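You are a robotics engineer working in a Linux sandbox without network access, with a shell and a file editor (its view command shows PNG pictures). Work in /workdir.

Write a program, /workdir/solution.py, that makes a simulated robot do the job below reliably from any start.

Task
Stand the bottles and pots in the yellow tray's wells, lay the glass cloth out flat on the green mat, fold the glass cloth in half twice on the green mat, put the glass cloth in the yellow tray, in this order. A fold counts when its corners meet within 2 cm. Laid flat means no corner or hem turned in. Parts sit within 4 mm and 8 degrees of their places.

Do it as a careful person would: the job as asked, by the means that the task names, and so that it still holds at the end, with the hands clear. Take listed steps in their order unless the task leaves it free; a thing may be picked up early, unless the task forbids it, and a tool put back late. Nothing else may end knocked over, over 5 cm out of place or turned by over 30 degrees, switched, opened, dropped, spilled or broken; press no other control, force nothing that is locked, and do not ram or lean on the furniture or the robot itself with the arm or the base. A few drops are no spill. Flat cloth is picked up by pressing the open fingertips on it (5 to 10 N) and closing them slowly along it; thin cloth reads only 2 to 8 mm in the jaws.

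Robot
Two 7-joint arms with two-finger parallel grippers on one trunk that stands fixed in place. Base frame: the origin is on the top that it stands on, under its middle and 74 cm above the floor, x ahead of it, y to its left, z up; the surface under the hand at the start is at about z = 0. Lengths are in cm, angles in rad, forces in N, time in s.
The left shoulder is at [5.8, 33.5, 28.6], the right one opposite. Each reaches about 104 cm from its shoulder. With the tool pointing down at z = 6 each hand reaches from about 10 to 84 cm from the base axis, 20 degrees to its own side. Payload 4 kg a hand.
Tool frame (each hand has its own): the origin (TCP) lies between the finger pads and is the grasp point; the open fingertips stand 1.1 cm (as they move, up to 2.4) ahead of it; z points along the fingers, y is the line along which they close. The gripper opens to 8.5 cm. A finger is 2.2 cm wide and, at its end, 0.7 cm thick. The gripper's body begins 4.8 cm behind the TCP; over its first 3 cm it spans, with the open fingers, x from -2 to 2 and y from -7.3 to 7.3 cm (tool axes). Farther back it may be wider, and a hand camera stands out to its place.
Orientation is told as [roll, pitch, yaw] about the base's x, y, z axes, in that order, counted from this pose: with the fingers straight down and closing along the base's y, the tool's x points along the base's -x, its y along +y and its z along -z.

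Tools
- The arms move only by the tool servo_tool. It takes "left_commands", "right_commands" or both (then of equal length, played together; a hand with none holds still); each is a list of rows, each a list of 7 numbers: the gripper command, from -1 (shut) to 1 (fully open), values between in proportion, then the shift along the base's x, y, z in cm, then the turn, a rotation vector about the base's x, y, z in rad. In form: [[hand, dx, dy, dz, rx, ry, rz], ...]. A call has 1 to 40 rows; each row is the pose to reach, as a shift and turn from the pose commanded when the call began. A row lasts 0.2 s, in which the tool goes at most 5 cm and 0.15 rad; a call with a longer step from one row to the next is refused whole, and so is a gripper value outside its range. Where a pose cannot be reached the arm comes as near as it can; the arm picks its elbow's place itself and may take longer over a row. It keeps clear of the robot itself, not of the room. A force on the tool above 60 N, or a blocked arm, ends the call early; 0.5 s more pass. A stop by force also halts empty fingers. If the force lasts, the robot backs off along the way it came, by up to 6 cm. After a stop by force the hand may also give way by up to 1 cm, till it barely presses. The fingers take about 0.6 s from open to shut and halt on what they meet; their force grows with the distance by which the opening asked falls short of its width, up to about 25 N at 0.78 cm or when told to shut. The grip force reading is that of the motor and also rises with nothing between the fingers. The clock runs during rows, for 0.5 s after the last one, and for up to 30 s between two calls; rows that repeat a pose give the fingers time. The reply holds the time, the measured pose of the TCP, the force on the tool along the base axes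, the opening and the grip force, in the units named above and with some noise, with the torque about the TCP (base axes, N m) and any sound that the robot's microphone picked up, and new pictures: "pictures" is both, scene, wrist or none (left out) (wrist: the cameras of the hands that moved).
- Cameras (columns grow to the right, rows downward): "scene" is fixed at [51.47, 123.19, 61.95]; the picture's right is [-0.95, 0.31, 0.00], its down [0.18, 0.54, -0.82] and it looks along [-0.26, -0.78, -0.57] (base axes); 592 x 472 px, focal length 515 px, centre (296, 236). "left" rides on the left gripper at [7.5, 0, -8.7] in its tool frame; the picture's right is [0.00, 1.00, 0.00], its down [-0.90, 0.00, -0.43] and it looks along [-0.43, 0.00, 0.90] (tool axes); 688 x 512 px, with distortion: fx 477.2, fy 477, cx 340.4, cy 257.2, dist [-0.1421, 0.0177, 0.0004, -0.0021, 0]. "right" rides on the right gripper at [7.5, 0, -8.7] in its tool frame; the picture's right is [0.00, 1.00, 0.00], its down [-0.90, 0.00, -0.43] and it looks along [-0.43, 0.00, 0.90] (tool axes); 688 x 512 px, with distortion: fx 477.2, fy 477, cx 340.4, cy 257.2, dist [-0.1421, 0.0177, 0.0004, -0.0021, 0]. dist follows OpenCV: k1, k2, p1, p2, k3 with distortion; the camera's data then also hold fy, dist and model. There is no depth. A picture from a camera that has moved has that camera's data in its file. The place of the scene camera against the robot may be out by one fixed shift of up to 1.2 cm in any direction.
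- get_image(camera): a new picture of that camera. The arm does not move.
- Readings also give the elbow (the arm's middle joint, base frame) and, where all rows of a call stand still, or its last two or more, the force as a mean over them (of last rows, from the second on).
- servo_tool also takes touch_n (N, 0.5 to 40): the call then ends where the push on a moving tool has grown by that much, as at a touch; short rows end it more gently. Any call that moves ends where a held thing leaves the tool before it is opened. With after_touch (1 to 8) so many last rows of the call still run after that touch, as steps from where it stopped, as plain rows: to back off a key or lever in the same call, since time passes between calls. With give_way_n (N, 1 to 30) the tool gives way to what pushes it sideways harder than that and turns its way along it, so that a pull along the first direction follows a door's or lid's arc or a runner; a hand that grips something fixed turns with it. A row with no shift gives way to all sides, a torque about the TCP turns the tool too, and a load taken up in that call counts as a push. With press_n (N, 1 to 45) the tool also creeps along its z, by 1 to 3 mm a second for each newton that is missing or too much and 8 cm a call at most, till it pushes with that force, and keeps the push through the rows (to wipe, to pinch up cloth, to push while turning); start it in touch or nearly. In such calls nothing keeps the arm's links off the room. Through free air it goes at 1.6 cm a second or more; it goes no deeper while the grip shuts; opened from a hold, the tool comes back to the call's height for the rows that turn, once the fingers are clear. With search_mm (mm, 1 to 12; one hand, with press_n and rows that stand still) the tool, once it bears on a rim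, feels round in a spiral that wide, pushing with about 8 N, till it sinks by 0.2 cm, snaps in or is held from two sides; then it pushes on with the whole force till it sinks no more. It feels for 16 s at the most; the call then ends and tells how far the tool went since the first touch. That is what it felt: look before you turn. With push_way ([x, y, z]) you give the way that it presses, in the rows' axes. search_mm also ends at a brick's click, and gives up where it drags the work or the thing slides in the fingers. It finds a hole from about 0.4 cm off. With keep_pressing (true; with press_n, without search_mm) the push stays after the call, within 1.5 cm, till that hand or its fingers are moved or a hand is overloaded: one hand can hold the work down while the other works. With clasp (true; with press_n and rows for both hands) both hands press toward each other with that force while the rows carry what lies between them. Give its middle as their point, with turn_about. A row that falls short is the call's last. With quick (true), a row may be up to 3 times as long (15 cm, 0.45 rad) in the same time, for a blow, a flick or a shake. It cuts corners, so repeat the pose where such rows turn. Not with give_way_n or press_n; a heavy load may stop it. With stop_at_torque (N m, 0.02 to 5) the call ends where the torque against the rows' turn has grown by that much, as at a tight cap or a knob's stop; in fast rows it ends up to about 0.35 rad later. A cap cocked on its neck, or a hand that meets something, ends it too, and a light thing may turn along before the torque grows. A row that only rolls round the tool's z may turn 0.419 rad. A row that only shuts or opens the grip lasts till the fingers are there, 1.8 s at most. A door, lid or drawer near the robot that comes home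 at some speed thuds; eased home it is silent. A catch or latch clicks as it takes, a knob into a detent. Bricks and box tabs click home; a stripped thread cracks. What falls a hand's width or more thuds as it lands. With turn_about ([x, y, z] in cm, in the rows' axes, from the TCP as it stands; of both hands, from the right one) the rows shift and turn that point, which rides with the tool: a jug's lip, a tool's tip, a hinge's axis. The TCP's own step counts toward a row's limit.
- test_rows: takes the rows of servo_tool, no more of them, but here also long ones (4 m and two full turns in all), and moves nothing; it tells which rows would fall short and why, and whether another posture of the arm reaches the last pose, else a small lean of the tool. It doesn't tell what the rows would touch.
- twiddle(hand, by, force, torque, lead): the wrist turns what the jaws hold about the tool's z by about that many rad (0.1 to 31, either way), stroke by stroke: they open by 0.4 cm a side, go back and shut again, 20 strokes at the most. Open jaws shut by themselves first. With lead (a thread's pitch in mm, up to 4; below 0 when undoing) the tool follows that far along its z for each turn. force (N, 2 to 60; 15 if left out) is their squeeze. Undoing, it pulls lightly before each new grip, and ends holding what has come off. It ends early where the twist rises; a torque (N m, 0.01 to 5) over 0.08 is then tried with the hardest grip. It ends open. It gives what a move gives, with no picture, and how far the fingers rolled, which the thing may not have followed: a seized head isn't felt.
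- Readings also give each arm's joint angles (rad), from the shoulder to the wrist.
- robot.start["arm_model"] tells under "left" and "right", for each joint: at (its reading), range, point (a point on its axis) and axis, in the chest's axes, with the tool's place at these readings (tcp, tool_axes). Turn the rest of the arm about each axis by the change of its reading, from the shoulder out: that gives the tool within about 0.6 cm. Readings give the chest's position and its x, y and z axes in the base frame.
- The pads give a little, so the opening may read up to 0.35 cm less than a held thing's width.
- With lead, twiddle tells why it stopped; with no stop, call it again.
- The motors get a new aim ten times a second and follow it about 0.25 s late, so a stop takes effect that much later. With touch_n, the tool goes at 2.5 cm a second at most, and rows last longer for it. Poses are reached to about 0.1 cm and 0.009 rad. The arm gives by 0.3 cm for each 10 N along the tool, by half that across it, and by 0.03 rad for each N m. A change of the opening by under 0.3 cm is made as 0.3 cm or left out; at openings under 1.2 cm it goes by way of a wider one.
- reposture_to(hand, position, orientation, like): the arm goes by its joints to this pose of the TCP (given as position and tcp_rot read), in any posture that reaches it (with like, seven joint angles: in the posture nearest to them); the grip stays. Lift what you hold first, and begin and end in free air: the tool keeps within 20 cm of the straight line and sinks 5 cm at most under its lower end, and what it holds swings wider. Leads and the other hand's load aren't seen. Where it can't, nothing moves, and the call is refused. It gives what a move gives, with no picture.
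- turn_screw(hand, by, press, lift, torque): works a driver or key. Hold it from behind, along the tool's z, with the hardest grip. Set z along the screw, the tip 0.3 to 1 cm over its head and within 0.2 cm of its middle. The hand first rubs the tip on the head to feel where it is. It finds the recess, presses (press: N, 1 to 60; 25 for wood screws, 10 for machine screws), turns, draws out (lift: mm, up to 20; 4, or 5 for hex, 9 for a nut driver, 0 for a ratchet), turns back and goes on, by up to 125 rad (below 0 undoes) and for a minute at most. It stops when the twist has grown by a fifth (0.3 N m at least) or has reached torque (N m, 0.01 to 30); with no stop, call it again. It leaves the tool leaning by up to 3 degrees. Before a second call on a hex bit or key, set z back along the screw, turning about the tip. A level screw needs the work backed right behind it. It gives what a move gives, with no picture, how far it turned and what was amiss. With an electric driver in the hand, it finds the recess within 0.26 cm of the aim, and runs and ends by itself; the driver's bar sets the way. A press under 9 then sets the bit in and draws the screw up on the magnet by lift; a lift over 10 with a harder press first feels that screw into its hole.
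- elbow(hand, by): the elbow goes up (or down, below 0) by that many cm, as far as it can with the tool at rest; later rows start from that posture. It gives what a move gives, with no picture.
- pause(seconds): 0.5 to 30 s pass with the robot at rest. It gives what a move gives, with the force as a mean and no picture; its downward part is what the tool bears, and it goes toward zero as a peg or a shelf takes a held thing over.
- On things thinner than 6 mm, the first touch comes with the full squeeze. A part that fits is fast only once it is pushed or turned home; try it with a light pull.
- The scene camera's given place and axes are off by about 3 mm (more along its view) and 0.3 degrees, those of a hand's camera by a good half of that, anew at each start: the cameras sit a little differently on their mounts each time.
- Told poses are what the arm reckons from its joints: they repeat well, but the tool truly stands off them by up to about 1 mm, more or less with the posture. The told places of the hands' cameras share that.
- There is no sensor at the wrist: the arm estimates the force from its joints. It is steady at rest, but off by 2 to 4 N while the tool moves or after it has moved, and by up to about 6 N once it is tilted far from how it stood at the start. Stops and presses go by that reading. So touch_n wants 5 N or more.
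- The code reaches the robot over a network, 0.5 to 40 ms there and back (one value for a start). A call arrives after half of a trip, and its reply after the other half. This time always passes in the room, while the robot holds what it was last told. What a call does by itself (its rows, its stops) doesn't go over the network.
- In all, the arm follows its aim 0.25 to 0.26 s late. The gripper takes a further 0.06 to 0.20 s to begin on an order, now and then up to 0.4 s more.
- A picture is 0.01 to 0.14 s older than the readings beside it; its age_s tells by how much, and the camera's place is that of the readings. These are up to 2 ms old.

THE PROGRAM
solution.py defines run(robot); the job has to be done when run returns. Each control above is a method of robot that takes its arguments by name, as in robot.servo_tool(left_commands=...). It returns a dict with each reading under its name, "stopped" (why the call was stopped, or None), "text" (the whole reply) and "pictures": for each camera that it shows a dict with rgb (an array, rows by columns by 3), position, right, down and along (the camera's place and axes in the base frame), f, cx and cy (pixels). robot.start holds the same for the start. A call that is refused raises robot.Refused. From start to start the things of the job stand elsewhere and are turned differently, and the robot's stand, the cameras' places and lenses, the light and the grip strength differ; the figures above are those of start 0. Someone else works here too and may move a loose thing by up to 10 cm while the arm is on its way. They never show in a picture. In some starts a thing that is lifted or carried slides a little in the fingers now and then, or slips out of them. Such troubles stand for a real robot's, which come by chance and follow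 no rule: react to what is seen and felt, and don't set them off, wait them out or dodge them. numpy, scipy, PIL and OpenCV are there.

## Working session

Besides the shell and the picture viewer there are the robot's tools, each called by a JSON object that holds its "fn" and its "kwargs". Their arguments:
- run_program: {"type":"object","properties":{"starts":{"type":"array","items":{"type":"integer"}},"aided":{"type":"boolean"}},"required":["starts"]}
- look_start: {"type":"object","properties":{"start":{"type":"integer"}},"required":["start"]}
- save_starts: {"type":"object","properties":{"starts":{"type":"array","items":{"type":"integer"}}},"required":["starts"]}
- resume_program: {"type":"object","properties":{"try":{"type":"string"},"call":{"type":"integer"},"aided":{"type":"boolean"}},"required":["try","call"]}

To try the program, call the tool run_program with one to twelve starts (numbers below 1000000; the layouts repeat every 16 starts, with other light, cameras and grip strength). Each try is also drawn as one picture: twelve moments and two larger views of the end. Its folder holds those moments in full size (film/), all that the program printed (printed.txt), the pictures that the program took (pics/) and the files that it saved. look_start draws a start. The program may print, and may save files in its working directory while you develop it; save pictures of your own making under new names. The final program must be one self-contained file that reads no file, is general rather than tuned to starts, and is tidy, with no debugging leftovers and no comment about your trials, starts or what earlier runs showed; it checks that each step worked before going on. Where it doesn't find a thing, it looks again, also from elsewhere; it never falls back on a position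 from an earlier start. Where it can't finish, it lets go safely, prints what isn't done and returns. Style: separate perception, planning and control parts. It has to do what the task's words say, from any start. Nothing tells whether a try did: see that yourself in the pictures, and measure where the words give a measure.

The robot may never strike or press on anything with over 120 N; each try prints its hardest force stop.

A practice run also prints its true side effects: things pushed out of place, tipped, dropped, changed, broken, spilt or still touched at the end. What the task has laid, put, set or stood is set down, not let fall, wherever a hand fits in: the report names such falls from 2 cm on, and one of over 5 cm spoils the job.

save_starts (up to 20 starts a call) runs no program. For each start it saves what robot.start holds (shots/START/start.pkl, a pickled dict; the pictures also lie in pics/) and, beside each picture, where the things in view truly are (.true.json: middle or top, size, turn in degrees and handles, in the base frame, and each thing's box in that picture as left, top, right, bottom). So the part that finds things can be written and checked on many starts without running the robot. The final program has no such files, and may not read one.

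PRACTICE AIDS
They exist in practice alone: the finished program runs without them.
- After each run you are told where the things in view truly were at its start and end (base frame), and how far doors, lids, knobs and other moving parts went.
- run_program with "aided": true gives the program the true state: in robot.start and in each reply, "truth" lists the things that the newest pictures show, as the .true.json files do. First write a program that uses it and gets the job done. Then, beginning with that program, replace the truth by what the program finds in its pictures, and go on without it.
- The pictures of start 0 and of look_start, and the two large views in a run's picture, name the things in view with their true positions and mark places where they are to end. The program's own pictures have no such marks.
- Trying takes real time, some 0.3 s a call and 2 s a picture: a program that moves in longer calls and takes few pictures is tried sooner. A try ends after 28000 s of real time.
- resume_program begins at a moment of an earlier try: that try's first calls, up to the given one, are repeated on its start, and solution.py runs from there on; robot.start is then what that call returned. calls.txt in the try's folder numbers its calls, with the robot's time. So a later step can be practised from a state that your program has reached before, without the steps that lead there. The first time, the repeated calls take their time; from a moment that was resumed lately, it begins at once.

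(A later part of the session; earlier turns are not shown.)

```bash
cd /workdir; cat src/70_job_containers.py
```

```text
# ======================================================================================
# The job: looking round
# ======================================================================================

class Scout:
    """Finds the things on the bench with the left hand's camera, and keeps the room up to date."""

    def __init__(self, rig):
        self.rig, self.room = rig, rig.room
        self.packed = set()
        self.last_seen = {}

    def overview(self, xy, height=52.0, slant=0.4, yaw=np.pi):
        """A picture of the bench round xy."""
        self.park('right')
        arm = self.rig.arms['left']
        poses = [camera_over(np.asarray(xy, float), height - lower, yaw + aside, slant + steeper)
                 for lower in (0, 6, 12) for steeper in (0, -0.15, 0.15, -0.3) for aside in (0, 0.5, -0.5)]
        for pose in poses:
            joints = arm.posture(pose)
            if joints is not None and self.room.clearance(arm.balls(joints, OPEN)) > 4:
                self.rig.travel('left', pose)
                return self.rig.look('left')
        raise Trouble(f'no view of {np.round(xy)}')

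    def park(self, hand):
        """Takes a hand out to its own side; the other one goes first if it bars the way."""
        rig, other, poses = self.rig, HANDS[hand == HANDS[0]], self.room.parking
        if norm(rig.aim[hand][0] - poses[hand][0]) > 1:
            rig.rise(hand)
            rig.rise(other)
            if not rig.way_is_clear(hand, poses[hand]) and rig.way_is_clear(other, poses[other]):
                rig.travel(other, poses[other])
            rig.travel(hand, poses[hand])

    def find_the_mat(self):
        base = self.rig.arms['left'].base
        for offset in ((20, 5), (20, 25), (20, -15), (30, 5)):
            view = self.overview(base + offset, 58, 0.3)
            self.room.mat = find_mat(view)
            if self.room.mat is not None:
                self.room.bench_edge = find_bench_edge(view, self.room.mat)
                self.room.board_votes += board_votes(view, self.room.mat)
                return
        raise Trouble('the green mat is not to be seen')

    def search_spots(self, first):
        """Places to look at: the one nearest to the likely place, then all along the bench."""
        spots = [(-5, 32), (-10, -34), (-2, 0), (-13, 38), (-14, -26), (5, 42), (3, -45), (-20, -42), (-20, 28)]
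        return sorted(self.room.mat.to_base(spots), key=lambda spot: norm(spot - first))

    def survey(self, xy):
        """Takes over what an overview shows; gives the names of the things found."""
        view, room, found = self.overview(xy), self.room, set()
        room.board_votes += board_votes(view, room.mat)
        if len(self.packed) < len(CONTAINERS):
            room.cloth = find_cloth(view, room.cloth_ground, xy) or room.cloth
        tray = find_tray(view)
        if tray is not None:
            room.tray = tray
            found.add('tray')
        for kind in CONTAINERS:
            xy = None if kind in self.packed else find_standing(view, kind, room.on_bench, room.cloth)
            if xy is not None:
                room.standing[kind] = at(xy, room.surface(xy))
                found.add(kind.name)
            elif kind in self.packed:
                room.standing[kind] = room.well_foot(kind)
        return found

    def find_the_tray(self):
        guess = self.room.tray.origin if self.room.tray else self.room.mat.to_base((-5, 32))
        if not any('tray' in self.survey(spot) for spot in self.search_spots(guess)):
            raise Trouble('the yellow tray is not to be seen')

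    def check_wells(self):
        """Looks down into the tray, and takes over which containers stand in their wells."""
        self.find_the_tray()
        tray = self.room.tray
        view = self.overview(tray.to_base((CONTAINERS[0].well_at[0], 0)), 36, 0.2)
        self.packed = {kind for kind in CONTAINERS if is_seated(view, kind, self.room.well_foot(kind))}
        self.room.standing.update({kind: self.room.well_foot(kind) for kind in self.packed})

    def places_for(self, kind):
        """Forgets where a container stood, and gives the places at which to look for it."""
        self.last_seen[kind] = self.room.standing.pop(kind, self.last_seen.get(kind, self.room.mat.to_base((-10, -34))))[:2]
        return self.search_spots(self.last_seen[kind])

    def find_container(self, kind):
        """Tells whether it is seen standing on the bench."""
        return any(kind.name in self.survey(spot) for spot in self.places_for(kind))

    def find_fallen(self, kind):
        """How a container lies, leans or stands that has slipped from the fingers."""
        room, spots = self.room, self.places_for(kind)
        for spot in [self.last_seen[kind]] + spots[:4]:
            with suppress(Trouble):
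                xy = find_body(self.overview(spot, 46, 0.35), kind, lambda p: room.landing_ground(p) & (norm(p - spot) < 20))
                views = [] if xy is None else [self.overview(xy, 36, 0.4, np.pi + by) for by in (-1.2, 1.2)]
                lie = views and (find_upright(views, kind, xy) or find_lie(views, kind, xy))
                if lie:
                    return lie
        raise Trouble(f'the {kind.name} is not to be seen')

    def bare_spots(self, near):
        return [at(spot, self.room.surface(spot)) for spot in find_bare_spots(self.overview(near), near, self.room.on_bench)]

    def look_round(self):
        self.find_the_mat()
        self.calibrate()
        self.find_the_mat()
        return True

    def calibrate(self):
        """Finds how the left camera sits on its mount, from three views of the wells."""
        self.find_the_tray()
        tray = self.room.tray
        middle = tray.to_base((CONTAINERS[0].well_at[0], 0))
        views = [self.overview(middle - [3, 0], 58, 0.28)]
        for yaw in (tray.yaw + np.pi, tray.yaw):
            self.rig.travel('left', (at(middle + 2.5 * direction(yaw), 13.0), hand_axes(yaw)))
            views.append(self.rig.look('left'))
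        result = mount_error_from(views, tray)
        if result is None:
            raise Trouble('the wells did not show clearly')
        self.rig.mount_error['left'] = self.rig.mount_error['left'] + result[0]
        self.room.tray = result[1]


# ======================================================================================
# The job: bottles and pots
# ======================================================================================

class Packer:
    """Stands the containers in their wells."""

    def __init__(self, scout):
        self.scout, self.rig, self.room = scout, scout.rig, scout.room
        self.attempts = dict.fromkeys(CONTAINERS, 0)
        self.tray_in_doubt = False
        self.taken = None   # from the grip until it is let go: the hand, the container, and the poses of its way

    def holds(self, hand, kind):
        return abs(self.rig.opening(hand) - kind.grip_width + 0.15) < 0.5

    def check_hold(self, hand, kind):
        if not self.holds(hand, kind):
            raise Trouble(f'the {kind.name} is not in the hand')

    def take(self, hand, kind, hold, opening):
        rig, foot = self.rig, self.room.standing[kind]
        self.room.tried_holds.append((foot[:2], hold))
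        rig.travel(hand, backed(holding_pose(kind, foot, hold), 11.0), opening)
        for back in (kind.height - kind.grip_height + 2.6 + kind.radius * abs(np.sin(hold.lean)), 0.0):
            xy = find_cap(rig.look(hand, foot + kind.height * UP), kind, foot[:2], foot[2])
            if xy is None:
                raise Trouble(f'the {kind.name} is no longer where it stood')
            foot = self.room.standing[kind] = at(xy, foot[2])
            pose = backed(holding_pose(kind, foot, hold), back)
            rig.move({hand: [backed(pose, (pose[0] - rig.aim[hand][0]) @ pose[1][:, 2])]})
            rig.move({hand: [pose]}, speed=10, **({} if back else {'touch_n': 10}))
        self.grip(hand, kind, pose)

    def grip(self, hand, kind, pose):
        self.rig.fingers([hand], [kind.grip_width + 0.6, kind.grip_width - 1.2, kind.grip_width - 1.2])
        self.taken = hand, kind, [pose]
        self.check_hold(hand, kind)

    def carry(self, hand, kind, take, goal, put):
        way = plan_carry(self.room, hand, kind, self.room.standing[kind], take, goal, put)
        if way is None:
            raise Trouble(f'no way to carry the {kind.name}')
        self.taken[2].extend(way)
        self.rig.move({hand: way[:1]}, speed=10)
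        self.rig.move({hand: way[1:]}, speed=15)
        self.check_hold(hand, kind)

    def let_go(self, hand, kind, foot):
        self.rig.fingers([hand], [kind.grip_width + 1.2] * 2)
        self.room.standing[kind], self.taken = foot, None
        self.rig.move({hand: [backed(self.rig.aim[hand], kind.height - kind.grip_height + 6)]}, speed=12)

    def set_down(self, hand, kind, pose):
        self.rig.try_move({hand: [raised(pose, -0.1)]}, speed=4, touch_n=5)
        self.let_go(hand, kind, at(pose[0], self.room.surface(pose[0])))

    def insert(self, kind, put):
        """Looks at the well and lowers the held container into it; feels for it if it meets the rim."""
        rig, self.tray_in_doubt = self.rig, True
        expected = self.room.well_foot(kind)[:2]
        xy = find_well(rig.look('left'), kind, expected)
        if xy is None:
            raise Trouble(f'the well of the {kind.name} is no longer where it was')
        well, depth = at(xy, TRAY_FLOOR), TRAY_TOP - TRAY_FLOOR
        seated = holding_pose(kind, well, put)
        rig.move({'left': [(at(seated[0], rig.aim['left'][0][2]), seated[1]), raised(seated, depth + 1.5)]}, speed=10)
        rig.try_move({'left': [raised(seated, -0.1)]}, speed=2.5, touch_n=6)
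        sunk = seated[0][2] + 0.75 * depth   # this leaves room for a container that has slid in the fingers
        on_rim = rig.pose('left')[0][2] > sunk
        if on_rim:
            rig.fingers(['left'], [rig.asked['left']] * 3, press_n=8, search_mm=4, push_way=[0, 0, -1])
        self.check_hold('left', kind)
        if rig.pose('left')[0][2] > sunk:
            raise Trouble(f'the {kind.name} did not find its well')
        self.let_go('left', kind, well)
        self.tray_in_doubt = on_rim or norm(xy - expected) > 0.4

    def put_back(self, hand, kind, way):
        """Takes a held container back the way it came, and stands it down."""
        rig = self.rig
        position, axes = rig.aim[hand]
        back = [raised(pose, 1.5) for pose in way[np.argmin([norm(pose[0] - position) for pose in way])::-1]]
        if rig.try_move({hand: [(at(position, back[0][0][2]), axes)] + back}, speed=12):
            self.set_down(hand, kind, way[0])
        else:
            self.set_down(hand, kind, (at(rig.aim[hand][0], way[0][0][2]), rig.aim[hand][1]))

    def recover(self):
        """Leaves both hands empty and lifted."""
        taken, self.taken = self.taken, None
        if taken and self.holds(*taken[:2]):
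            self.put_back(*taken)
        elif taken:
            hand, kind, _ = taken
            self.room.standing[kind] = at(self.rig.aim[hand][0])
            self.rig.fingers([hand], [kind.grip_width + 1.2] * 2)
        for hand in HANDS:
            if self.rig.aim[hand][0][2] < 12:
                self.rig.try_move({hand: [backed(self.rig.aim[hand], 6)]}, speed=10)
            self.rig.rise(hand)

    def bring_out(self, kind):
        """Moves a container out of a tight place, with whichever hand gets at it."""
        foot = self.room.standing[kind]
        spots = self.scout.bare_spots(self.room.mat.to_base((5, -18 if foot[1] < self.room.mat.origin[1] else 12)))
        spots = [spot for spot in spots if 24 < norm(spot[:2] - self.rig.arms['left'].base) < 60]
        for hand in HANDS[::-1]:
            for spot in [spot for spot in spots if norm(spot[:2] - self.rig.arms[hand].base) < 68][:2]:
                plan = plan_holds(self.room, hand, kind, foot, spot)
                if plan is not None:
                    take, put, opening = plan
                    if hand == 'right':
                        self.scout.park('left')
                    self.take(hand, kind, take, opening)
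                    self.carry(hand, kind, take, spot, put)
                    return self.set_down(hand, kind, holding_pose(kind, spot, put))
        raise Trouble(f'no room to take the {kind.name}')

    def handle_fallen(self, kind, way, opening):
        """Grips a fallen container at the first pose, and takes it through the others."""
        rig = self.rig
        rig.travel('left', backed(way[0], 11), opening)
        rig.move({'left': [backed(way[0], 4)]})
        rig.try_move({'left': way[:1]}, speed=10, touch_n=8)
        self.grip('left', kind, way[0])
        self.taken[2].extend(way[1:])
        rig.move({'left': way[1:]}, speed=10)

    def set_upright(self, kind, lie):
        """Turns a fallen container upright and stands it on a bare spot. Tells whether there was room for that."""
        room, base = self.room, self.rig.arms['left'].base
        spots = [spot for spot in self.scout.bare_spots(lie.foot[:2]) if 24 < norm(spot[:2] - base) < 60]
        for take, opening in islice(plan_righting(room, kind, lie), 6):
            way, foot = righting_way(room, kind, lie, take)
            for spot in spots[:9:3]:
                put = best_hold(room, 'left', kind, spot, take.lean, kind.grip_width + 1.2, 2.0)
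                if put and plan_carry(room, 'left', kind, foot, take, spot, put[1]):
                    self.handle_fallen(kind, way, opening)
                    room.standing[kind] = foot
                    self.carry('left', kind, take, spot, put[1])
                    self.set_down('left', kind, holding_pose(kind, spot, put[1]))
                    return True
        return False

    def retrieve(self, kind):
        """Deals with a container that is not found standing on the bench, or that the hand keeps missing."""
        self.scout.check_wells()
        for _ in range(0 if kind in self.scout.packed else 2):
            lie = self.scout.find_fallen(kind)
            if lie.tilt < 0.35:
                self.room.standing[kind] = lie.foot
                return self.bring_out(kind) if self.room.on_tray(lie.foot) else None
            self.scout.last_seen[kind] = lie.foot
            if self.set_upright(kind, lie):
                return
            way = plan_turning(self.room, kind, lie)
            if way is None:
                raise Trouble(f'no room to set the {kind.name} upright')
            self.handle_fallen(kind, way, kind.grip_width + 2)
            self.let_go('left', kind, lie.foot)

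    def advance(self):
        """Works on the next container that is not in its well. Tells whether all are seen to be in."""
        if len(self.scout.packed) == len(CONTAINERS):
            self.scout.check_wells()
            return len(self.scout.packed) == len(CONTAINERS)
        kind = min((kind for kind in CONTAINERS if kind not in self.scout.packed), key=self.attempts.get)
        self.attempts[kind] += 1
        self.pack(kind)
        return False

    def pack(self, kind):
        """Stands a container in its well, or first brings it out of a place from which that cannot be
        done or keeps failing."""
        room = self.room
        if self.tray_in_doubt:
            self.scout.find_the_tray()
        if self.attempts[kind] % 3 == 0 or not self.scout.find_container(kind):
            return self.retrieve(kind)
        plan = self.attempts[kind] % 5 and plan_holds(room, 'left', kind, room.standing[kind], room.well_foot(kind))
        if not plan:
            return self.bring_out(kind)
        take, put, opening = plan
        self.take('left', kind, take, opening)
        self.carry('left', kind, take, room.well_foot(kind), put)
        del room.standing[kind]
        self.insert(kind, put)
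        self.scout.packed.add(kind)
```

```bash
cd /workdir; cat src/80_job_cloth.py
```

```text
# ======================================================================================
# The job: the cloth
# ======================================================================================

class Folder:
    """Spreads, folds and stows the cloth."""

    def __init__(self, scout):
        self.scout, self.rig, self.room = scout, scout.rig, scout.room
        self.expected = None  # where the cloth was taken, till it is seen again
        self.folds = 0        # how many folds the cloth should have by now
        self.tried = []       # the places of the latest pinches for spreading
        self.areas = []       # what the cloth covered before each lay, since it last hung from one hand
        self.pressed = []     # where it was stroked or slid since it was last laid
        self.rejected = 0     # how often it lay on the mat, but not flat enough

    def look_at_cloth(self):
        """The cloth's outline from a view centred on it."""
        room, guess = self.room, self.expected
        if guess is None:
            guess = room.cloth.centre if room.cloth else room.mat.to_base((5, -35))
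        for spot in [guess] + self.scout.search_spots(guess):
            for _ in range(3):
                view = self.scout.overview(np.minimum(spot - [6, 0], [room.bench_edge - 22, np.inf]), 58, 0.28)
                cloth = find_cloth(view, room.cloth_ground, spot)
                if cloth is None:
                    break
                room.cloth, self.expected = cloth, None
                if (cloth.sure | (cloth.points[:, 0] > room.bench_edge - 1.2)).mean() > 0.98 or norm(cloth.centre - spot) < 3:
                    return cloth
                spot = cloth.centre
        raise Trouble('the cloth is not to be seen')

    def look_at_corner(self, corner):
        """How far a corner stands up, from a second view of it from outside."""
        room = self.room
        inward = unit(room.cloth.centre - corner)
        view = self.scout.overview(corner + 4 * inward, 30, 0.7, yaw=heading(inward * [0.5, 1]))
        cloth = find_cloth(view, room.cloth_ground, corner, 15.0)
        if cloth is None or not cloth.lies_like(room.cloth):
            raise Trouble('the cloth is no longer where it lay')
        return room.cloth.rise_at(corner, cloth)

    def look_closely(self, hand, part):
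        """How far the hand's own camera shows the pinch's place from where it was planned."""
        room, grip = self.room, part.grip
        cloth = find_cloth(self.rig.look(hand), room.cloth_ground, grip.xy, 12.0)
        xy = cloth and grip.edge and cloth.locate(grip.edge, 2.2)
        if xy is not None and room.hand_clearance(shifted(pinching_pose(room, grip, part.hold), xy - grip.edge.xy), grip.opening) > -0.2:
            return xy - grip.edge.xy
        if cloth is None or cloth.distance(grip.xy) > 0 or not cloth.lies_like(room.cloth):
            raise Trouble('the cloth is no longer where it lay')
        return np.zeros(2)

    def reach_for(self, parts):
        """Brings the open fingertips to just over the cloth; gives each hand's shift from its plan."""
        rig, room = self.rig, self.room
        hovers = {hand: hovering_pose(room, part) for hand, part in parts.items()}
        order = entry_order(room, hovers)
        if order[0] == 'right':
            self.scout.park('left')
        for hand in order:
            rig.travel(hand, at_safe_height(hovers[hand]), None)
        rig.move({hand: [pose] for hand, pose in hovers.items()}, opening=max(part.grip.opening for part in parts.values()))
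        shifts = {hand: self.look_closely(hand, part) for hand, part in parts.items()}
        self.touch_down({hand: shifted(pinching_pose(room, part.grip, part.hold), shifts[hand]) for hand, part in parts.items()})
        return shifts

    def touch_down(self, poses):
        self.rig.move({hand: [raised(pose, 3.5)] for hand, pose in poses.items()})
        self.rig.try_move({hand: [raised(pose, 0.5)] for hand, pose in poses.items()}, speed=5, touch_n=8)

    def stroke(self, steps, closings, force):
        """Presses the fingertips down and takes them through steps of (opening, shift along the closing)."""
        rig = self.rig
        rig.send({hand: [(backed(shifted(rig.aim[hand], way * closing), min(0, fingertip_reach(opening) - fingertip_reach(steps[0][0]))), opening)
                         for opening, way in steps] for hand, closing in closings.items()}, press_n=force, push_way=[0, 0, -1])

    def pinch(self, parts):
        """Closes the pressed fingertips slowly along the cloth, so that a ridge rises between them.
        Gives the parts of the hands that have too little."""
        grip = next(iter(parts.values())).grip
        shares = np.r_[0, 0, np.linspace(0, 1, 1 + int(grip.opening / 0.45)), 1, 1, 1]
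        self.stroke([((1 - s) * grip.opening, s * grip.slide) for s in shares], {hand: part.grip.closing for hand, part in parts.items()}, 8)
        return {hand: part for hand, part in parts.items() if self.rig.opening(hand) < 0.13}

    def take_hold(self, parts, shifts):
        """Pinches the cloth, a second time with a hand that comes up empty, and lifts it a little."""
        rig, missed = self.rig, self.pinch(parts)
        if missed:
            rig.try_move({hand: [raised(rig.aim[hand], 0.6)] for hand in missed}, speed=3)
            rig.fingers(missed, [1.5, 3.0] + [next(iter(missed.values())).grip.opening] * 2)
            self.touch_down({hand: shifted(dipped_pose(self.room, part.grip, part.hold), shifts[hand]) for hand, part in missed.items()})
            self.pinch(missed)
        pressed = {hand: rig.aim[hand] for hand in parts}
        if min(map(rig.opening, parts)) > 0.08:
            rig.try_move({hand: [raised(pose, 2)] for hand, pose in pressed.items()}, speed=5)
            if min(map(rig.opening, parts)) > 0.08 and not rig.state['stopped']:
                return
            rig.try_move({hand: [raised(pose, 0.4)] for hand, pose in pressed.items()}, speed=5, touch_n=8)
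        self.unpinch(parts)
        raise Trouble('the cloth is not in the fingers')

    def unpinch(self, parts):
        """Opens the pressed fingertips, which draws the ridge flat again, and strokes an edge outward."""
        grip = next(iter(parts.values())).grip
        closings = {hand: self.rig.aim[hand][1][:2, 1] * np.sign(left_of(direction(part.hold.yaw)) @ part.grip.closing)
                    for hand, part in parts.items()}
        steps = [(s * grip.opening, -s * grip.slide) for s in np.r_[0, 0, np.linspace(0, 1, 1 + int(grip.opening / 0.65))]]
        self.stroke(steps + [(grip.opening, -grip.slide - s * SMOOTHING * (grip.slide > 0 and self.folds == 0)) for s in (0.25, 0.5, 0.75, 1, 1)], closings, 5)

    def iron(self, parts, stroke):
        """Takes one fingertip over a corner while the other holds the cloth."""
        self.reach_for(parts)
        (hand, part), = parts.items()
        legs = [np.r_[np.linspace(a, b, 2 + int(abs(b - a) / 0.55)), b, b] for a, b in zip(stroke.openings, stroke.openings[1:])]
        self.stroke([(opening, (part.grip.opening - opening) / 2) for opening in np.concatenate([[part.grip.opening] * 2] + legs)], {hand: part.grip.closing}, 6)
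        self.let_go([hand])

    def slide(self, parts):
        """Presses the open fingertips on the cloth, and slides it along the bench under them."""
        self.reach_for(parts)
        (hand, part), = parts.items()
        height, poses = self.rig.aim[hand][0][2], part.poses[:1] * 3 + part.poses + part.poses[-1:]
        self.expected = part.poses[-1][0][:2]
        self.rig.send({hand: [((at(position, height), axes), part.grip.opening) for position, axes in poses]}, press_n=8, push_way=[0, 0, -1])
        self.let_go([hand])

    def carry_from_edge(self, reaches):
        """Takes the cloth by its faces where it stands over the bench's edge, carries it, and lets it go
        with one hand after the other."""
        rig = self.rig
        for hand in sorted(reaches):
            rig.travel(hand, reaches[hand].approach[0], JAW_GAP, reaches[hand].posture)
        if rig.try_move({hand: reach.approach[1:] for hand, reach in reaches.items()}, speed=8, touch_n=20):
            rig.ease({hand: reach.carry[0] for hand, reach in reaches.items()}, 0.0)
        elif rig.state['stopped']:
            self.room.bench_edge += 0.3   # it was nearer than it looked
        if not all(0.08 < rig.opening(hand) < 1.2 for hand in reaches):
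            rig.ease({hand: reach.approach[-1] for hand, reach in reaches.items() if rig.asked[hand] < 1} or rig.aim, JAW_GAP)
            leg = min(leg_at(reach.approach, rig.aim[hand][0]) for hand, reach in reaches.items())
            rig.move({hand: reach.approach[leg::-1] for hand, reach in reaches.items()}, speed=8)
            raise Trouble('the cloth is not in the fingers')
        self.expected = np.mean([reach.carry[-1][0][:2] for reach in reaches.values()], axis=0)
        try:
            self.follow({hand: reach.carry[1:] for hand, reach in reaches.items()}, 9)
        except Trouble:
            self.let_go(list(reaches))
            raise
        for hand, reach in reaches.items():
            rig.ease({hand: reach.retreat[0]}, reach.ajar)
            rig.try_move({hand: reach.retreat[1:]}, speed=5)

    def follow(self, paths, speed):
        """Moves the hands along their paths, and on to the end if the cloth slips from one of them.
        Where they are held up, they take the cloth back the way they came."""
        rig, done = self.rig, 0
        while not rig.try_move({hand: poses[done:] for hand, poses in paths.items()}, speed):
            done += np.argmin(sum(norm(np.array([pose[0] for pose in poses[done:]]) - rig.aim[hand][0]) for hand, poses in paths.items())) + 1
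            if 'held thing' not in str(rig.state['stopped']):
                rig.try_move({hand: poses[:max(1, done - 1)][::-1] for hand, poses in paths.items()}, speed)
                raise Trouble('the hands were held up with the cloth')

    def let_go(self, hands):
        rig = self.rig
        if any(rig.asked[hand] < RELEASE_OPENING for hand in hands):
            rig.fingers(hands, [1.2, RELEASE_OPENING, RELEASE_OPENING])
        rig.try_move({hand: [backed(rig.aim[hand], 5)] for hand in hands}, speed=8)

    def perform(self, plan, speed):
        """Pinches the cloth, takes it along the planned way and lets it go."""
        parts, goal = plan
        shifts = self.reach_for(parts)
        try:
            self.take_hold(parts, shifts)
            self.expected = goal.to_base((CLOTH_SIDE / 3, 0))
            self.follow({hand: [shifted(pose, shifts[hand] * 0.6 ** step) for step, pose in enumerate(part.poses)]
                         for hand, part in parts.items()}, speed)
            if all(part.grip.edge for part in parts.values()):
                self.unpinch(parts)
        finally:
            self.let_go(list(parts))

    def spread(self):
        """Lifts the cloth by the most promising places and lays it down again."""
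        self.areas.append(self.room.cloth.area)
        pickup, plan = plan_spreading(self.room, self.tried, idle_lays(self.areas))
        self.folds, self.pressed, self.tried = 0, [], self.tried[-5:] + [places_of(pickup)]
        if pickup.name == 'single':
            self.areas = []
        self.perform(plan, 14)
        if pickup.name != 'hem':
            self.tried.append(plan[1].to_base(pickup.source.to_local(places_of(pickup))))

    def folds_seen(self, shape):
        """How many good folds a shape shows, of those that were made: 0 for the flat cloth, or None."""
        for folds, leeway in enumerate((3.2, 1.1, 1.5 if self.lies_in_tray(shape) else 1.1)[:self.folds + 1]):
            excess = np.sort(shape.size) - FOLDED_SIZES[folds]
            if excess.min() > -1.0 and excess.max() < 0.9 and shape.misfit < leeway and shape.blunt.max() < 1.3 * leeway:
                return folds
        return None

    def lies_in_tray(self, shape):
        return box_distance(self.room.tray.to_local(shape.corners) - RECESS_AT, RECESS_SIDE / 2).max() < 0.3

    def times_pressed(self, xy):
        return sum(norm(xy - done) < 11 for done in self.pressed)

    def mend_corner(self, corners, stroke, most):
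        """Strokes one of the corners that has had fewer strokes than that. Tells whether it did."""
        for corner in corners:
            parts = self.times_pressed(corner) < most and plan_stroke(self.room, corner, stroke)
            if parts:
                self.pressed.append(corner)
                self.iron(parts, stroke)
                return True
        return False

    def mend_flat(self, shape):
        """Irons a corner that is bunched or turned in, or slides the cloth fully on to the mat. Tells whether it did."""
        room, home = self.room, flat_place(self.room)
        on_mat = lies_on_mat(room, shape)
        if (on_mat or norm(shape.frame.origin - home.origin) < 4) \
                and any(self.mend_corner(shape.corners[shape.blunt > least], IRONING, most) for least, most in ((0.85, 1), (1.1, 2))):
            return True
        parts = not on_mat and self.times_pressed(home.origin) < 4 and plan_slide(room, shape, home)
        if parts:
            self.pressed.append(home.origin)
            self.slide(parts)
        return bool(parts)

    def finish_flat(self, shape):
        """Mends the open cloth, or makes the first fold if it lies flat enough on the mat, or else lays it anew.
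        What many lays have not improved passes more easily."""
        room = self.room
        if self.mend_flat(shape):
            return None
        if lies_on_mat(room, shape) and shape.blunt.max() < 1.6:
            flaws = corner_flaws(shape, [self.look_at_corner(corner) for corner in shape.corners])
            if self.mend_corner(shape.corners[flaws > 0.95], CRIMPING, 2):
                return None
            plan = max(shape.misfit, *flaws) < 1.15 + 0.1 * max(0, self.rejected - 2) and plan_first_fold(room, shape)
            if plan:
                self.folds = 1
                return self.perform(plan, 9)
            self.rejected += 1
        return self.spread()

    def work_from_edge(self, shape):
        """Folds the strip or stows the packet from the bench's edge, or first slides it there.
        A packet that has got partly into the tray is slid the rest of the way."""
        room = self.room
        reaches = lies_over_edge(room, shape) and (plan_second_fold if self.folds == 1 else plan_stow)(room, shape)
        if reaches:
            self.folds = 2
            return self.carry_from_edge(reaches)
        in_tray = self.folds == 2 and norm(shape.frame.origin - tray_place(room).origin) < RECESS_SIDE / 2
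        parts = plan_slide(room, shape, tray_place(room) if in_tray else edge_place(room, shape))
        return self.slide(parts) if parts else self.spread()

    def advance(self):
        """Looks at the cloth and does the next thing that it needs. Tells whether it lies folded in the tray."""
        shape = self.look_at_cloth().as_rectangle(self.room.bench_edge)
        folds = self.folds_seen(shape)
        self.folds = folds or 0
        if folds == 2:
            self.scout.find_the_tray()
            if self.lies_in_tray(shape):
                return True
        if folds:
            self.work_from_edge(shape)
        elif folds == 0 and norm(shape.frame.origin - flat_place(self.room).origin) < 12:
            self.finish_flat(shape)
        else:
            self.spread()
        return False
```

```bash
cd /workdir; cat runs/075_start75/printed.txt; ls runs/075_start75/pics | grep png | tr '\n' ' '; grep -n -i "held" runs/075_start75/calls.txt | head; wc -l runs/075_start75/calls.txt; head -5 runs/075_start75/calls.txt
```

```text
a hand did not get there (stopped in row 40 (left hand): the held thing left the tool; the commanded pose is now the measured one); looking again
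the pigment pot is not in the hand; looking again
the pigment pot is not in the hand; looking again
the pigment pot is not in the hand; looking again
the pigment pot is not in the hand; looking again
the pigment pot is not in the hand; looking again
the pigment pot is not in the hand; looking again
the pigment pot is not in the hand; looking again
the pigment pot is not in the hand; looking again
not done: standing the bottles and pots in their wells; spreading, folding and stowing the cloth; checking the wells once more
000_left.png 000_right.png 000_scene.png 009_left.png 012_left.png 015_left.png 018_left.png 026_left.png 031_left.png 035_left.png 039_left.png 042_left.png 051_left.png 061_left.png 066_left.png 070_left.png 077_left.png 088_left.png 092_left.png 095_left.png 108_left.png 113_left.png 116_left.png 123_left.png 132_left.png 134_left.png 137_left.png 139_left.png 141_left.png 146_left.png 148_left.png 151_left.png 153_left.png 158_left.png 160_left.png 162_left.png 166_left.png 169_left.png 171_left.png 188_left.png 191_left.png 193_left.png 196_left.png 199_left.png 202_left.png 218_left.png 220_left.png 223_left.png 225_left.png 227_left.png 232_left.png 234_left.png 236_left.png 238_left.png 243_left.png 246_left.png 248_left.png 251_left.png 255_left.png 257_left.png 273_left.png 275_left.png 277_left.png 280_left.png 282_left.png 286_left.png 288_left.png 290_left.png 293_left.png 297_left.png 300_left.png 302_left.png 305_left.png 309_left.png 311_left.png 327_left.png 330_left.png 332_left.png 335_left.png 339_left.png 341_left.png 357_left.png 359_left.png 361_left.png 363_left.png 365_left.png 370_left.png 372_left.png 374_left.png 376_left.png 380_left.png 384_left.png 386_left.png 389_left.png 392_left.png 394_left.png 410_left.png 412_left.png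 414_left.png 416_left.png 418_left.png 423_left.png 425_left.png 427_left.png 429_left.png 433_left.png 436_left.png 438_left.png 442_left.png 445_left.png 447_left.png 463_left.png 466_left.png 468_left.png 471_left.png 474_left.png 476_left.png 435 runs/075_start75/calls.txt
1 2.9 s servo_tool
2 5.6 s reposture_to
3 8.1 s reposture_to
4 11.2 s servo_tool
5 12.1 s servo_tool
```

```bash
cd /workdir; cat src/30_perception.py
```

```text
# ======================================================================================
# Perception
# ======================================================================================

# Colours are told as log(red / green) and log(blue / green), less those of the mat.
CLOTH_HUE = np.array([0.30, 0.17])
WOOD_HUE = np.array([0.44, -0.04])
USUAL_MAT_COLOUR = np.array([-0.28, -0.22, 4.75])


# Where the middle of the instruction board's foot may be, in the mat's frame.
BOARD_PLACES = [Frame(np.array([x, y]), yaw)
                for x in np.arange(-31, -20, 0.7) for y in np.arange(-14, 16) for yaw in np.arange(-2, 3) * 0.05]


class Grid:
    """A raster over the bench: rows run along x, columns along y."""

    def __init__(self, low, high, step):
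        self.origin, self.step = np.array(low, float), step
        self.xy = np.stack(np.meshgrid(*[np.arange(a, b, step) for a, b in zip(low, high)], indexing='ij'), -1)

    @classmethod
    def around(cls, centre, reach, step):
        return cls(np.asarray(centre) - reach, np.asarray(centre) + reach, step)

    def to_xy(self, pixel):
        return self.origin + np.asarray(pixel, float)[..., ::-1] * self.step

    def to_pixel(self, xy):
        return ((np.asarray(xy, float)[..., :2] - self.origin) / self.step)[..., ::-1]

    def disc(self, radius):
        n = 2 * int(round(radius / self.step)) + 1
        return cv2.getStructuringElement(cv2.MORPH_ELLIPSE, (n, n))

    def value_at(self, image, xy):
        col, row = np.moveaxis(np.round(self.to_pixel(xy)).astype(int), -1, 0)
        return image[np.clip(row, 0, image.shape[0] - 1), np.clip(col, 0, image.shape[1] - 1)]


def remounted(eye, axes, error):
    """A camera's place and axes after a shift and a turn on its mount, both in the picture's axes."""
    return eye + error[:3] @ axes, Rotation.from_rotvec(error[3:6]).as_matrix() @ axes


class View:
    """One picture with its camera. It keeps track of the pixels that the robot itself hides."""

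    def __init__(self, picture, mount_error=np.zeros(6)):
        self.rgb = np.ascontiguousarray(picture['rgb'], np.uint8)
        axes = nearest_rotation(np.array([picture[k] for k in ('right', 'down', 'along')], float))
        self.eye, self.axes = remounted(np.array(picture['position'], float), axes, mount_error)
        self.focal = np.array([picture['f'], picture.get('fy', picture['f'])], float)
        self.centre = np.array([picture['cx'], picture['cy']], float)
        self.dist = np.array(picture.get('dist', np.zeros(5)), float)
        self.clear = np.ones(self.rgb.shape[:2], np.uint8)
        logs = np.log(cv2.GaussianBlur(self.rgb.astype(np.float32), (0, 0), 0.7) + 4)
        self.colour = np.dstack([logs[..., 0] - logs[..., 1], logs[..., 2] - logs[..., 1], logs[..., 1]])

    def project(self, points):
        c = (np.asarray(points, float) - self.eye) @ self.axes.T
        x, y = np.moveaxis(c[..., :2] / np.maximum(c[..., 2:], 1e-3), -1, 0)
        r2 = np.minimum(x * x + y * y, 1.6)
        k1, k2, p1, p2, k3 = self.dist[:5]
        scale = 1 + r2 * (k1 + r2 * (k2 + r2 * k3))
        bent = np.stack([x * scale + 2 * p1 * x * y + p2 * (r2 + 2 * x * x),
                         y * scale + 2 * p2 * x * y + p1 * (r2 + 2 * y * y)], -1)
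        return np.clip(bent * self.focal + self.centre, -5000, 5000)

    def lift(self, xy, z_from, z_to):
        """Where the line of sight through a point at one height passes another height."""
        return self.eye[:2] + (xy - self.eye[:2]) * (self.eye[2] - z_to) / (self.eye[2] - z_from)

    def top_map(self, grid, z):
        """Hues and brightness on the level plane at z, and which cells of it are seen."""
        pixel = self.project(np.dstack([grid.xy, np.full(grid.xy.shape[:2], z)])).astype(np.float32)
        colour = cv2.remap(self.colour, pixel, None, cv2.INTER_LINEAR, borderMode=cv2.BORDER_REPLICATE)
        return colour, cv2.remap(self.clear, pixel, None, cv2.INTER_NEAREST) > 0

    def hide(self, balls, depth=np.inf):
        """Marks as unseen what lies behind those balls (rows of x, y, z, radius) that are nearer than depth."""
        ring = np.linspace(0, 2 * np.pi, 12, endpoint=False)[:, None]
        for *centre, radius in balls:
            sight = centre - self.eye
            distance = norm(sight)
            if sight @ self.axes[2] < 0.4 * distance or not 1.3 * radius < distance < depth + radius:
                continue
            across = unit(np.cross(sight, self.axes[1]))
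            spokes = np.cos(ring) * across + np.sin(ring) * np.cross(sight / distance, across)
            rim = centre + 1.04 * radius / np.sqrt(1 - (radius / distance) ** 2) * spokes
            cv2.fillConvexPoly(self.clear, cv2.convexHull(np.round(self.project(rim)).astype(np.int32)), 0)

    def green_colour(self):
        """The mat's colour in this picture, if enough of it shows."""
        green = (self.clear > 0) & (self.colour[..., 0] < -0.15) & (self.colour[..., 1] < -0.04)
        return np.median(self.colour[green], axis=0) if green.mean() > 0.03 else None

    def balance(self, mat_colour):
        """Takes the camera's colour cast out; what is blown out counts as white."""
        self.colour = (self.colour - mat_colour).astype(np.float32)
        self.colour[self.rgb[..., 1] > 247, :2] = CLOTH_HUE


def is_green(colour):
    return norm(colour[..., :2]) < 0.17


def is_yellow(colour):
    return (colour[..., 1] < -0.33) & (np.abs(colour[..., 0] - 0.48) < 0.2)


def woodiness(colour):
    """0 for the hue of white things, 1 for the hue of the bench."""
    span = WOOD_HUE - CLOTH_HUE
    return (colour[..., :2] - CLOTH_HUE) @ span / (span @ span)


def is_white(colour):
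    return (norm(colour[..., :2] - CLOTH_HUE) < 0.16) & (colour[..., 2] > -0.7)


def is_wood(colour):
    return norm(colour[..., :2] - WOOD_HUE) < 0.13


def largest_patch(mask):
    count, labels, stats, _ = cv2.connectedComponentsWithStats(mask.astype(np.uint8))
    return labels == 1 + np.argmax(stats[1:, cv2.CC_STAT_AREA]) if count > 1 else mask


def border_of(patch, seen, grid):
    """Points on a patch's outer border, and whether each has a free view on both sides."""
    contour = max(cv2.findContours(patch.astype(np.uint8), cv2.RETR_EXTERNAL, cv2.CHAIN_APPROX_NONE)[0], key=len)
    points = grid.to_xy(contour[:, 0])
    free = cv2.erode(seen.astype(np.uint8), grid.disc(0.5), borderValue=0)
    return points, grid.value_at(free, points) > 0


def find_rectangle(member, seen, grid, size, levels=(lambda xy: xy,)):
    """The frame of a rectangle of known size that a partly hidden patch fills, or None. For a thing
    with height, the levels take the patch's border to its foot and to its top."""
    patch = largest_patch(cv2.morphologyEx((member & seen).astype(np.uint8), cv2.MORPH_OPEN, grid.disc(0.25)))
    if patch.sum() * grid.step ** 2 < 0.25 * size[0] * size[1]:
        return None
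    points, free = border_of(patch, seen, grid)
    votes = cv2.resize(np.where(patch, 1.0, -1.0 * seen).astype(np.float32), None, fx=0.25, fy=0.25,
                       interpolation=cv2.INTER_AREA)
    window = Grid.around((0, 0), norm(size) / 2, 4 * grid.step)
    best = (-np.inf, None)
    for yaw in np.arange(-np.pi / 2, np.pi / 2, 0.05):
        inside = box_distance(Frame(np.zeros(2), yaw).to_local(window.xy), size / 2) < 0
        _, score, _, where = cv2.minMaxLoc(cv2.filter2D(votes, -1, inside.astype(np.float32),
                                                        borderType=cv2.BORDER_CONSTANT))
        best = max(best, (score, (*grid.to_xy(4 * np.array(where) + 1.5), yaw)), key=lambda item: item[0])

    def misfit(v):
        return np.min([box_distance(Frame(v[:2], v[2]).to_local(level(points[free])), size / 2) for level in levels], 0)

    if free.sum() * grid.step < size[1]:
        return None
    fit = least_squares(misfit, best[1], loss='cauchy', f_scale=0.25, x_scale=[1, 1, 0.05])
    return Frame(fit.x[:2], fit.x[2]) if np.mean(np.abs(fit.fun) < 0.5) > 0.5 else None


def find_mat(view):
    grid = Grid.around(view.eye[:2] - [15, 0], np.array([45, 55]), 0.2)
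    colour, seen = view.top_map(grid, MAT_TOP)
    mat = find_rectangle(is_green(colour), seen, grid, np.array([MAT_SIDE, MAT_SIDE]))
    return mat and Frame(mat.origin, wrap(4 * mat.yaw) / 4)


def find_bench_edge(view, mat):
    """The x at which the bench ends beyond the mat."""
    grid = Grid(mat.origin + [MAT_SIDE / 2 + 0.5, -15], mat.origin + [MAT_SIDE / 2 + 15, 15], 0.1)
    colour, seen = view.top_map(grid, 0.0)
    hue = np.median(colour[..., :2], axis=1)
    off_bench = (norm(hue - np.median(hue[3:15], axis=0)) > 0.07) | (seen.mean(1) < 0.5)
    off_bench[:10] = False
    return grid.xy[np.argmax(off_bench) if off_bench.any() else -1, 0, 0]


def board_votes(view, mat):
    """How well the picture agrees with each of BOARD_PLACES: the face pale, the bench round it bare."""
    local = Grid((-2.75, -BOARD_WIDTH / 2 - 3.5), (2, BOARD_WIDTH / 2 + 4), 1.0).xy.reshape(-1, 2)
    on_face = (local[:, 0] < 0) & (np.abs(local[:, 1]) < BOARD_WIDTH / 2)
    spots = np.array([mat.to_base(place.to_base(local)) for place in BOARD_PLACES])
    heights = np.broadcast_to(np.where(on_face, -local[:, 0] * np.tan(BOARD_SLOPE), 0), spots.shape[:2])
    pale = np.pad(np.where(is_wood(view.colour) | is_green(view.colour), -1, is_white(view.colour)) * view.clear.astype(int), 1)
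    pixel = np.clip(np.round(view.project(np.dstack([spots, heights]))).astype(int) + 1, 0, np.array(pale.shape[::-1]) - 1)
    return pale[pixel[..., 1], pixel[..., 0]] @ np.where(on_face, 1, -1)


def circle_scores(view, grid, z, radius, bright):
    """How clearly (0 to 1) a level circle, bright or dark, shows round each cell. Of a bright
    one, a cap, the rim away from the camera counts most."""
    colour, seen = view.top_map(grid, z)
    shade = colour[..., 2] + colour[..., 1].clip(max=CLOTH_HUE[1]) if bright else -colour[..., 2]
    slope = np.stack(np.gradient(cv2.GaussianBlur(shade.astype(np.float32), (0, 0), max(0.04 / grid.step, 0.6)), grid.step), -1)
    slope *= (seen / (norm(slope) + 1.0))[..., None]
    reach = int((radius + 0.2) / grid.step) + 1
    offset = np.stack(np.mgrid[-reach:reach + 1, -reach:reach + 1], -1) * grid.step
    outward = offset / (norm(offset)[..., None] + 1e-9)
    weight = np.exp(-0.5 * ((norm(offset) - radius) / max(0.05, 0.6 * grid.step)) ** 2)
    if bright:
        weight *= np.where(outward @ unit(grid.xy.mean((0, 1)) - view.eye[:2]) > -0.35, 1.0, 0.15)
    kernel = (-weight[..., None] * outward / weight.sum()).astype(np.float32)
    return sum(cv2.filter2D(slope[..., k].astype(np.float32), -1, kernel[..., k], borderType=cv2.BORDER_CONSTANT)
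               for k in (0, 1))


def find_circle(view, guess, z, radius, bright, search):
    """The centre of a clear circle near the guess, or None."""
    grid = Grid.around(guess, radius + search + 0.3, 0.03)
    score = np.where(norm(grid.xy - guess) > search, -1, circle_scores(view, grid, z, radius, bright))
    peak = np.unravel_index(np.argmax(score), score.shape)
    if score[peak] < 0.36 or norm(grid.xy[peak] - guess) > search - 0.05:
        return None
    near = np.maximum(score - 0.93 * score[peak], 0) * (norm(grid.xy - grid.xy[peak]) < 0.2)
    return (grid.xy * near[..., None]).sum((0, 1)) / near.sum()


def find_well(view, kind, guess, search=1.2):
    return find_circle(view, guess, TRAY_TOP - 0.05, kind.well_radius, False, search)


def find_cap(view, kind, guess, floor=0.0, search=1.2):
    centre = find_circle(view, guess, floor + kind.height - 0.05, kind.cap_radius - 0.03, True, search)
    if centre is None:
        return None
    colour, seen = view.top_map(Grid.around(centre, 0.55 * kind.cap_radius, 0.1), floor + kind.height)
    return centre if seen.mean() > 0.3 and is_white(colour)[seen].mean() > 0.8 else None


def is_seated(view, kind, foot):
    """Whether a level cap shows over that foot, with nothing white beside it as of a leaning one."""
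    centre = find_cap(view, kind, foot[:2], foot[2])
    if centre is None or norm(centre - foot[:2]) > 0.7:
        return False
    grid = Grid.around(centre, kind.cap_radius + 1.1, 0.05)
    beside = np.abs(norm(grid.xy - centre) - kind.cap_radius - 0.8) < 0.3
    return is_white(view.top_map(grid, foot[2] + kind.height)[0])[beside].mean() < 0.1


def find_tray(view):
    """The tray's frame; of the two ways round, that in which its recess shows where it should."""
    grid = Grid.around(view.eye[:2] - [15, 0], np.array([40, 45]), 0.15)
    colour, seen = view.top_map(grid, TRAY_TOP)
    yellow = cv2.morphologyEx(is_yellow(colour).astype(np.uint8), cv2.MORPH_CLOSE, grid.disc(0.6)) > 0
    if yellow.any():
        hull = cv2.convexHull(cv2.findNonZero(largest_patch(yellow).astype(np.uint8)))
        covered = cv2.dilate(is_white(colour).astype(np.uint8), grid.disc(0.6))
        yellow |= cv2.fillConvexPoly(np.zeros_like(covered), hull, 1) & covered > 0
    tray = find_rectangle(yellow, seen, grid, TRAY_SIZE, (lambda xy: xy, lambda xy: view.lift(xy, TRAY_TOP, 0.1)))
    if tray is None or grid.value_at(seen, tray.to_base(Grid.around((0, 0), TRAY_SIZE / 2, 1.0).xy)).mean() < 0.75:
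        return None

    def unevenness(frame):
        spots = frame.to_base([(-10.8, y) for y in np.arange(-9.5, 9.5, 0.15)])
        values = grid.value_at(colour, spots)[grid.value_at(seen, spots)]
        return norm(np.diff(values[::3], axis=0)).mean() if len(values) > 20 else 0.03

    return max(tray, Frame(tray.origin, wrap(tray.yaw + np.pi)), key=unevenness)


def is_body(colour, kind):
    hue, want = colour[..., :2] - CLOTH_HUE, np.array(kind.hue)
    along = hue @ unit(want)
    return (along > 0.2 * norm(want) + 0.42 * (want[1] < 0)) & (np.abs(cross2(hue, unit(want))) < 0.08 + 0.22 * along)


def body_share(view, kind, xy):
    """How much of the side that a container at xy turns to the camera has that container's colour."""
    angles, heights = np.meshgrid(heading(view.eye[:2] - xy) + np.linspace(-1, 1, 15), np.linspace(0.3, kind.shoulder, 24))
    side = np.dstack([xy[0] + kind.radius * np.cos(angles), xy[1] + kind.radius * np.sin(angles), heights])
    colour = cv2.remap(view.colour, view.project(side).astype(np.float32), None, cv2.INTER_LINEAR)
    return is_body(colour, kind).mean()


def find_standing(view, kind, on_bench, cloth):
    """Where a container stands: a white cap of its size over a body of its colour."""
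    grid = Grid.around(view.eye[:2] - [18, 0], np.array([34, 42]), 0.12)
    colour, seen = view.top_map(grid, kind.height)
    disc = grid.disc(0.75 * kind.cap_radius).astype(np.float32)
    white = cv2.filter2D((is_white(colour) & seen).astype(np.float32), -1, disc / disc.sum())
    score = circle_scores(view, grid, kind.height, kind.cap_radius, True) * ((white > 0.85) & on_bench(grid.xy))
    for _ in range(6):
        peak = np.unravel_index(np.argmax(score), score.shape)
        if score[peak] < 0.3:
            break
        xy = find_cap(view, kind, grid.xy[peak], search=0.6)
        if xy is not None and not (cloth and cloth.distance(xy) < -2) and body_share(view, kind, xy) > (0.1 if kind.hue[1] < 0 else 0.03):
            return xy
        score[norm(grid.xy - grid.xy[peak]) < 2 * kind.cap_radius] = 0
    return None


def find_body(view, kind, ground):
    """The place of a lone spot of a container's colour, or None."""
    grid = Grid.around(view.eye[:2] - [18, 0], np.array([34, 42]), 0.2)
    colour, seen = view.top_map(grid, 2.5)
    body = (is_body(colour, kind) & seen).astype(np.float32)
    near, far = (cv2.filter2D(body, -1, grid.disc(radius) / grid.disc(radius).sum()) for radius in (1.2 * kind.radius, 9.0))
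    score = (near - 2 * far) * ground(grid.xy)
    return grid.xy[np.unravel_index(np.argmax(score), score.shape)] if score.max() > 0.05 else None


# How a container lies: the middle of its foot, the heading that its cap points to, and its angle to the vertical.
Lie = namedtuple('Lie', 'foot way tilt')


def tipped(way, tilt):
    return turn(at(left_of(direction(way))), tilt)


class Silhouette:
    """Compares a container in some pose with the picture round a place."""

    def __init__(self, view, kind, place):
        self.view, self.kind = view, kind
        self.pixels_per_cm = view.focal[0] / norm(place - view.eye)
        middle, reach = view.project(place), 9 * self.pixels_per_cm
        self.low, high = (np.clip(middle + by, 0, view.clear.shape[::-1]).astype(int) for by in (-reach, reach))
        colour, seen = (image[self.low[1]:high[1], self.low[0]:high[0]] for image in (view.colour, view.clear))
        label_or_other = np.where(is_white(colour), 0.6, -0.6)
        self.votes = {'body': np.where(is_body(colour, kind), 1.0, label_or_other) * seen,
                      'cap': np.where(is_white(colour), 1.0, -1.0) * seen,
                      'around': -1.0 * is_body(colour, kind) * seen}

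    def likeness(self, lie):
        """About 1 for a good match, 0 or less for none."""
        kind, axes, angles = self.kind, tipped(lie.way, lie.tilt), np.arange(16) * np.pi / 8
        neck = max(kind.shoulder, kind.height - 1.3)
        rings = {'body': [(kind.radius, 0), (kind.radius, kind.shoulder), (0.9 * kind.cap_radius, neck)],
                 'cap': [(kind.cap_radius, neck), (kind.cap_radius, kind.height)]}
        cap_is_nearer = (self.view.eye - lie.foot) @ axes[:, 2] > neck
        covered, total = np.zeros(self.votes['cap'].shape, bool), 0.0
        for part in ('cap', 'body') if cap_is_nearer else ('body', 'cap'):
            points = np.vstack([np.c_[radius * direction(angles).T, np.full(16, z)] for radius, z in rings[part]])
            outline = cv2.convexHull((8 * (self.view.project(lie.foot + points @ axes.T) - self.low)).astype(np.int32))
            drawn = cv2.fillConvexPoly(np.zeros(covered.shape, np.uint8), outline, 1, shift=3) > 0
            total += self.votes[part][drawn & ~covered].sum()
            covered |= drawn
        around = cv2.dilate(covered.astype(np.uint8), np.ones((int(2.5 * self.pixels_per_cm),) * 2)) > 0
        total += self.votes['around'][around & ~covered].sum()
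        return total / (2 * kind.radius * kind.height * self.pixels_per_cm ** 2)


def find_upright(views, kind, xy):
    """The lie of a container near xy whose cap shows level and in the same place from two sides, or None."""
    for floor in (TRAY_FLOOR / 2, TRAY_TOP):
        caps = [find_cap(view, kind, xy, floor, 3.5) for view in views]
        if all(cap is not None for cap in caps) and norm(caps[0] - caps[1]) < 0.6:
            return Lie(at(np.mean(caps, axis=0), floor), 0.0, 0.0)
    return None


def find_lie(views, kind, xy):
    """How a fallen container lies near xy, from views from two sides, or None."""
    silhouettes = [Silhouette(view, kind, at(xy, 2.5)) for view in views]
    if not all(silhouette.votes['cap'].size for silhouette in silhouettes):
        return None

    def lie_of(v):
        way, tilt = heading(v[3:]), norm(v[3:]) / 3
        return Lie(v[:3] - tipped(way, tilt)[:, 2] * kind.shoulder / 2, way, tilt)

    def misfit(v):
        return -np.mean([silhouette.likeness(lie_of(v)) for silhouette in silhouettes])

    def refined(v, step):
        return minimize(misfit, v, method='Nelder-Mead', options={'initial_simplex': v + step * np.eye(6, 5), 'maxfev': 150})

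    guesses = [np.r_[xy + by * direction(way), z, 3 * tilt * direction(way)]
               for by, z, tilt, way in product((-1.5, 0, 2), (2, 4), (0.2, 0.9, 1.57), np.arange(12) * np.pi / 6)]
    best = min((refined(guess, 1.0) for guess in sorted(guesses, key=misfit)[:5]), key=lambda fit: fit.fun)
    best = refined(refined(best.x, 0.7).x, 0.3)
    lie = lie_of(best.x)
    matches = min(silhouette.likeness(lie) for silhouette in silhouettes) > 0.35
    return lie if matches and norm(best.x[:2] - xy) < 4 and best.x[2] > kind.radius - 0.8 and lie.tilt < 2.1 else None


def find_bare_spots(view, near, on_bench):
    """Spots with a hand's breadth of bare mat or bare bench round them, the nearest first."""
    grid = Grid.around(near, 27.0, 0.5)
    colour, seen = view.top_map(grid, MAT_TOP)
    seen &= on_bench(grid.xy)
    bare = sum(cv2.erode(cv2.medianBlur((kind & seen).astype(np.uint8), 3), grid.disc(4.5), borderValue=0)
               for kind in (is_green(colour), is_wood(colour)))
    return sorted(grid.xy[::6, ::6][bare[::6, ::6] > 0], key=lambda spot: norm(spot - near))


def mount_error_from(views, tray):
    """How a hand camera sits on its mount, from views of the wells from far and from opposite sides
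    near by, and the tray's frame that goes with it. None if the wells don't show."""
    sightings = [(view, kind, find_well(view, kind, tray.to_base(kind.well_at), 1.5))
                 for view in views for kind in CONTAINERS]
    sightings = [s for s in sightings if s[2] is not None]
    if min(sum(s[0] is view for s in sightings) for view in views) < 2:
        return None

    def misfit(v):
        frame, errors = Frame(v[6:8], v[8]), [0.1 * v[:3], 4 * v[3:6]]
        for view, kind, centre in sightings:
            eye, axes = remounted(view.eye, view.axes, v)
            sight = view.axes @ (at(centre, TRAY_TOP) - view.eye) @ axes
            seen = eye[:2] + sight[:2] * (TRAY_TOP - eye[2]) / sight[2]
            errors.append((seen - frame.to_base(kind.well_at)) * 25 / norm(sight))
        return np.concatenate(errors)

    fit = least_squares(misfit, np.r_[np.zeros(6), tray.origin, tray.yaw], loss='soft_l1', f_scale=0.05, x_scale='jac')
    return (fit.x[:6], Frame(fit.x[6:8], fit.x[8])) if np.abs(fit.fun[6:]).mean() < 0.08 else None
```

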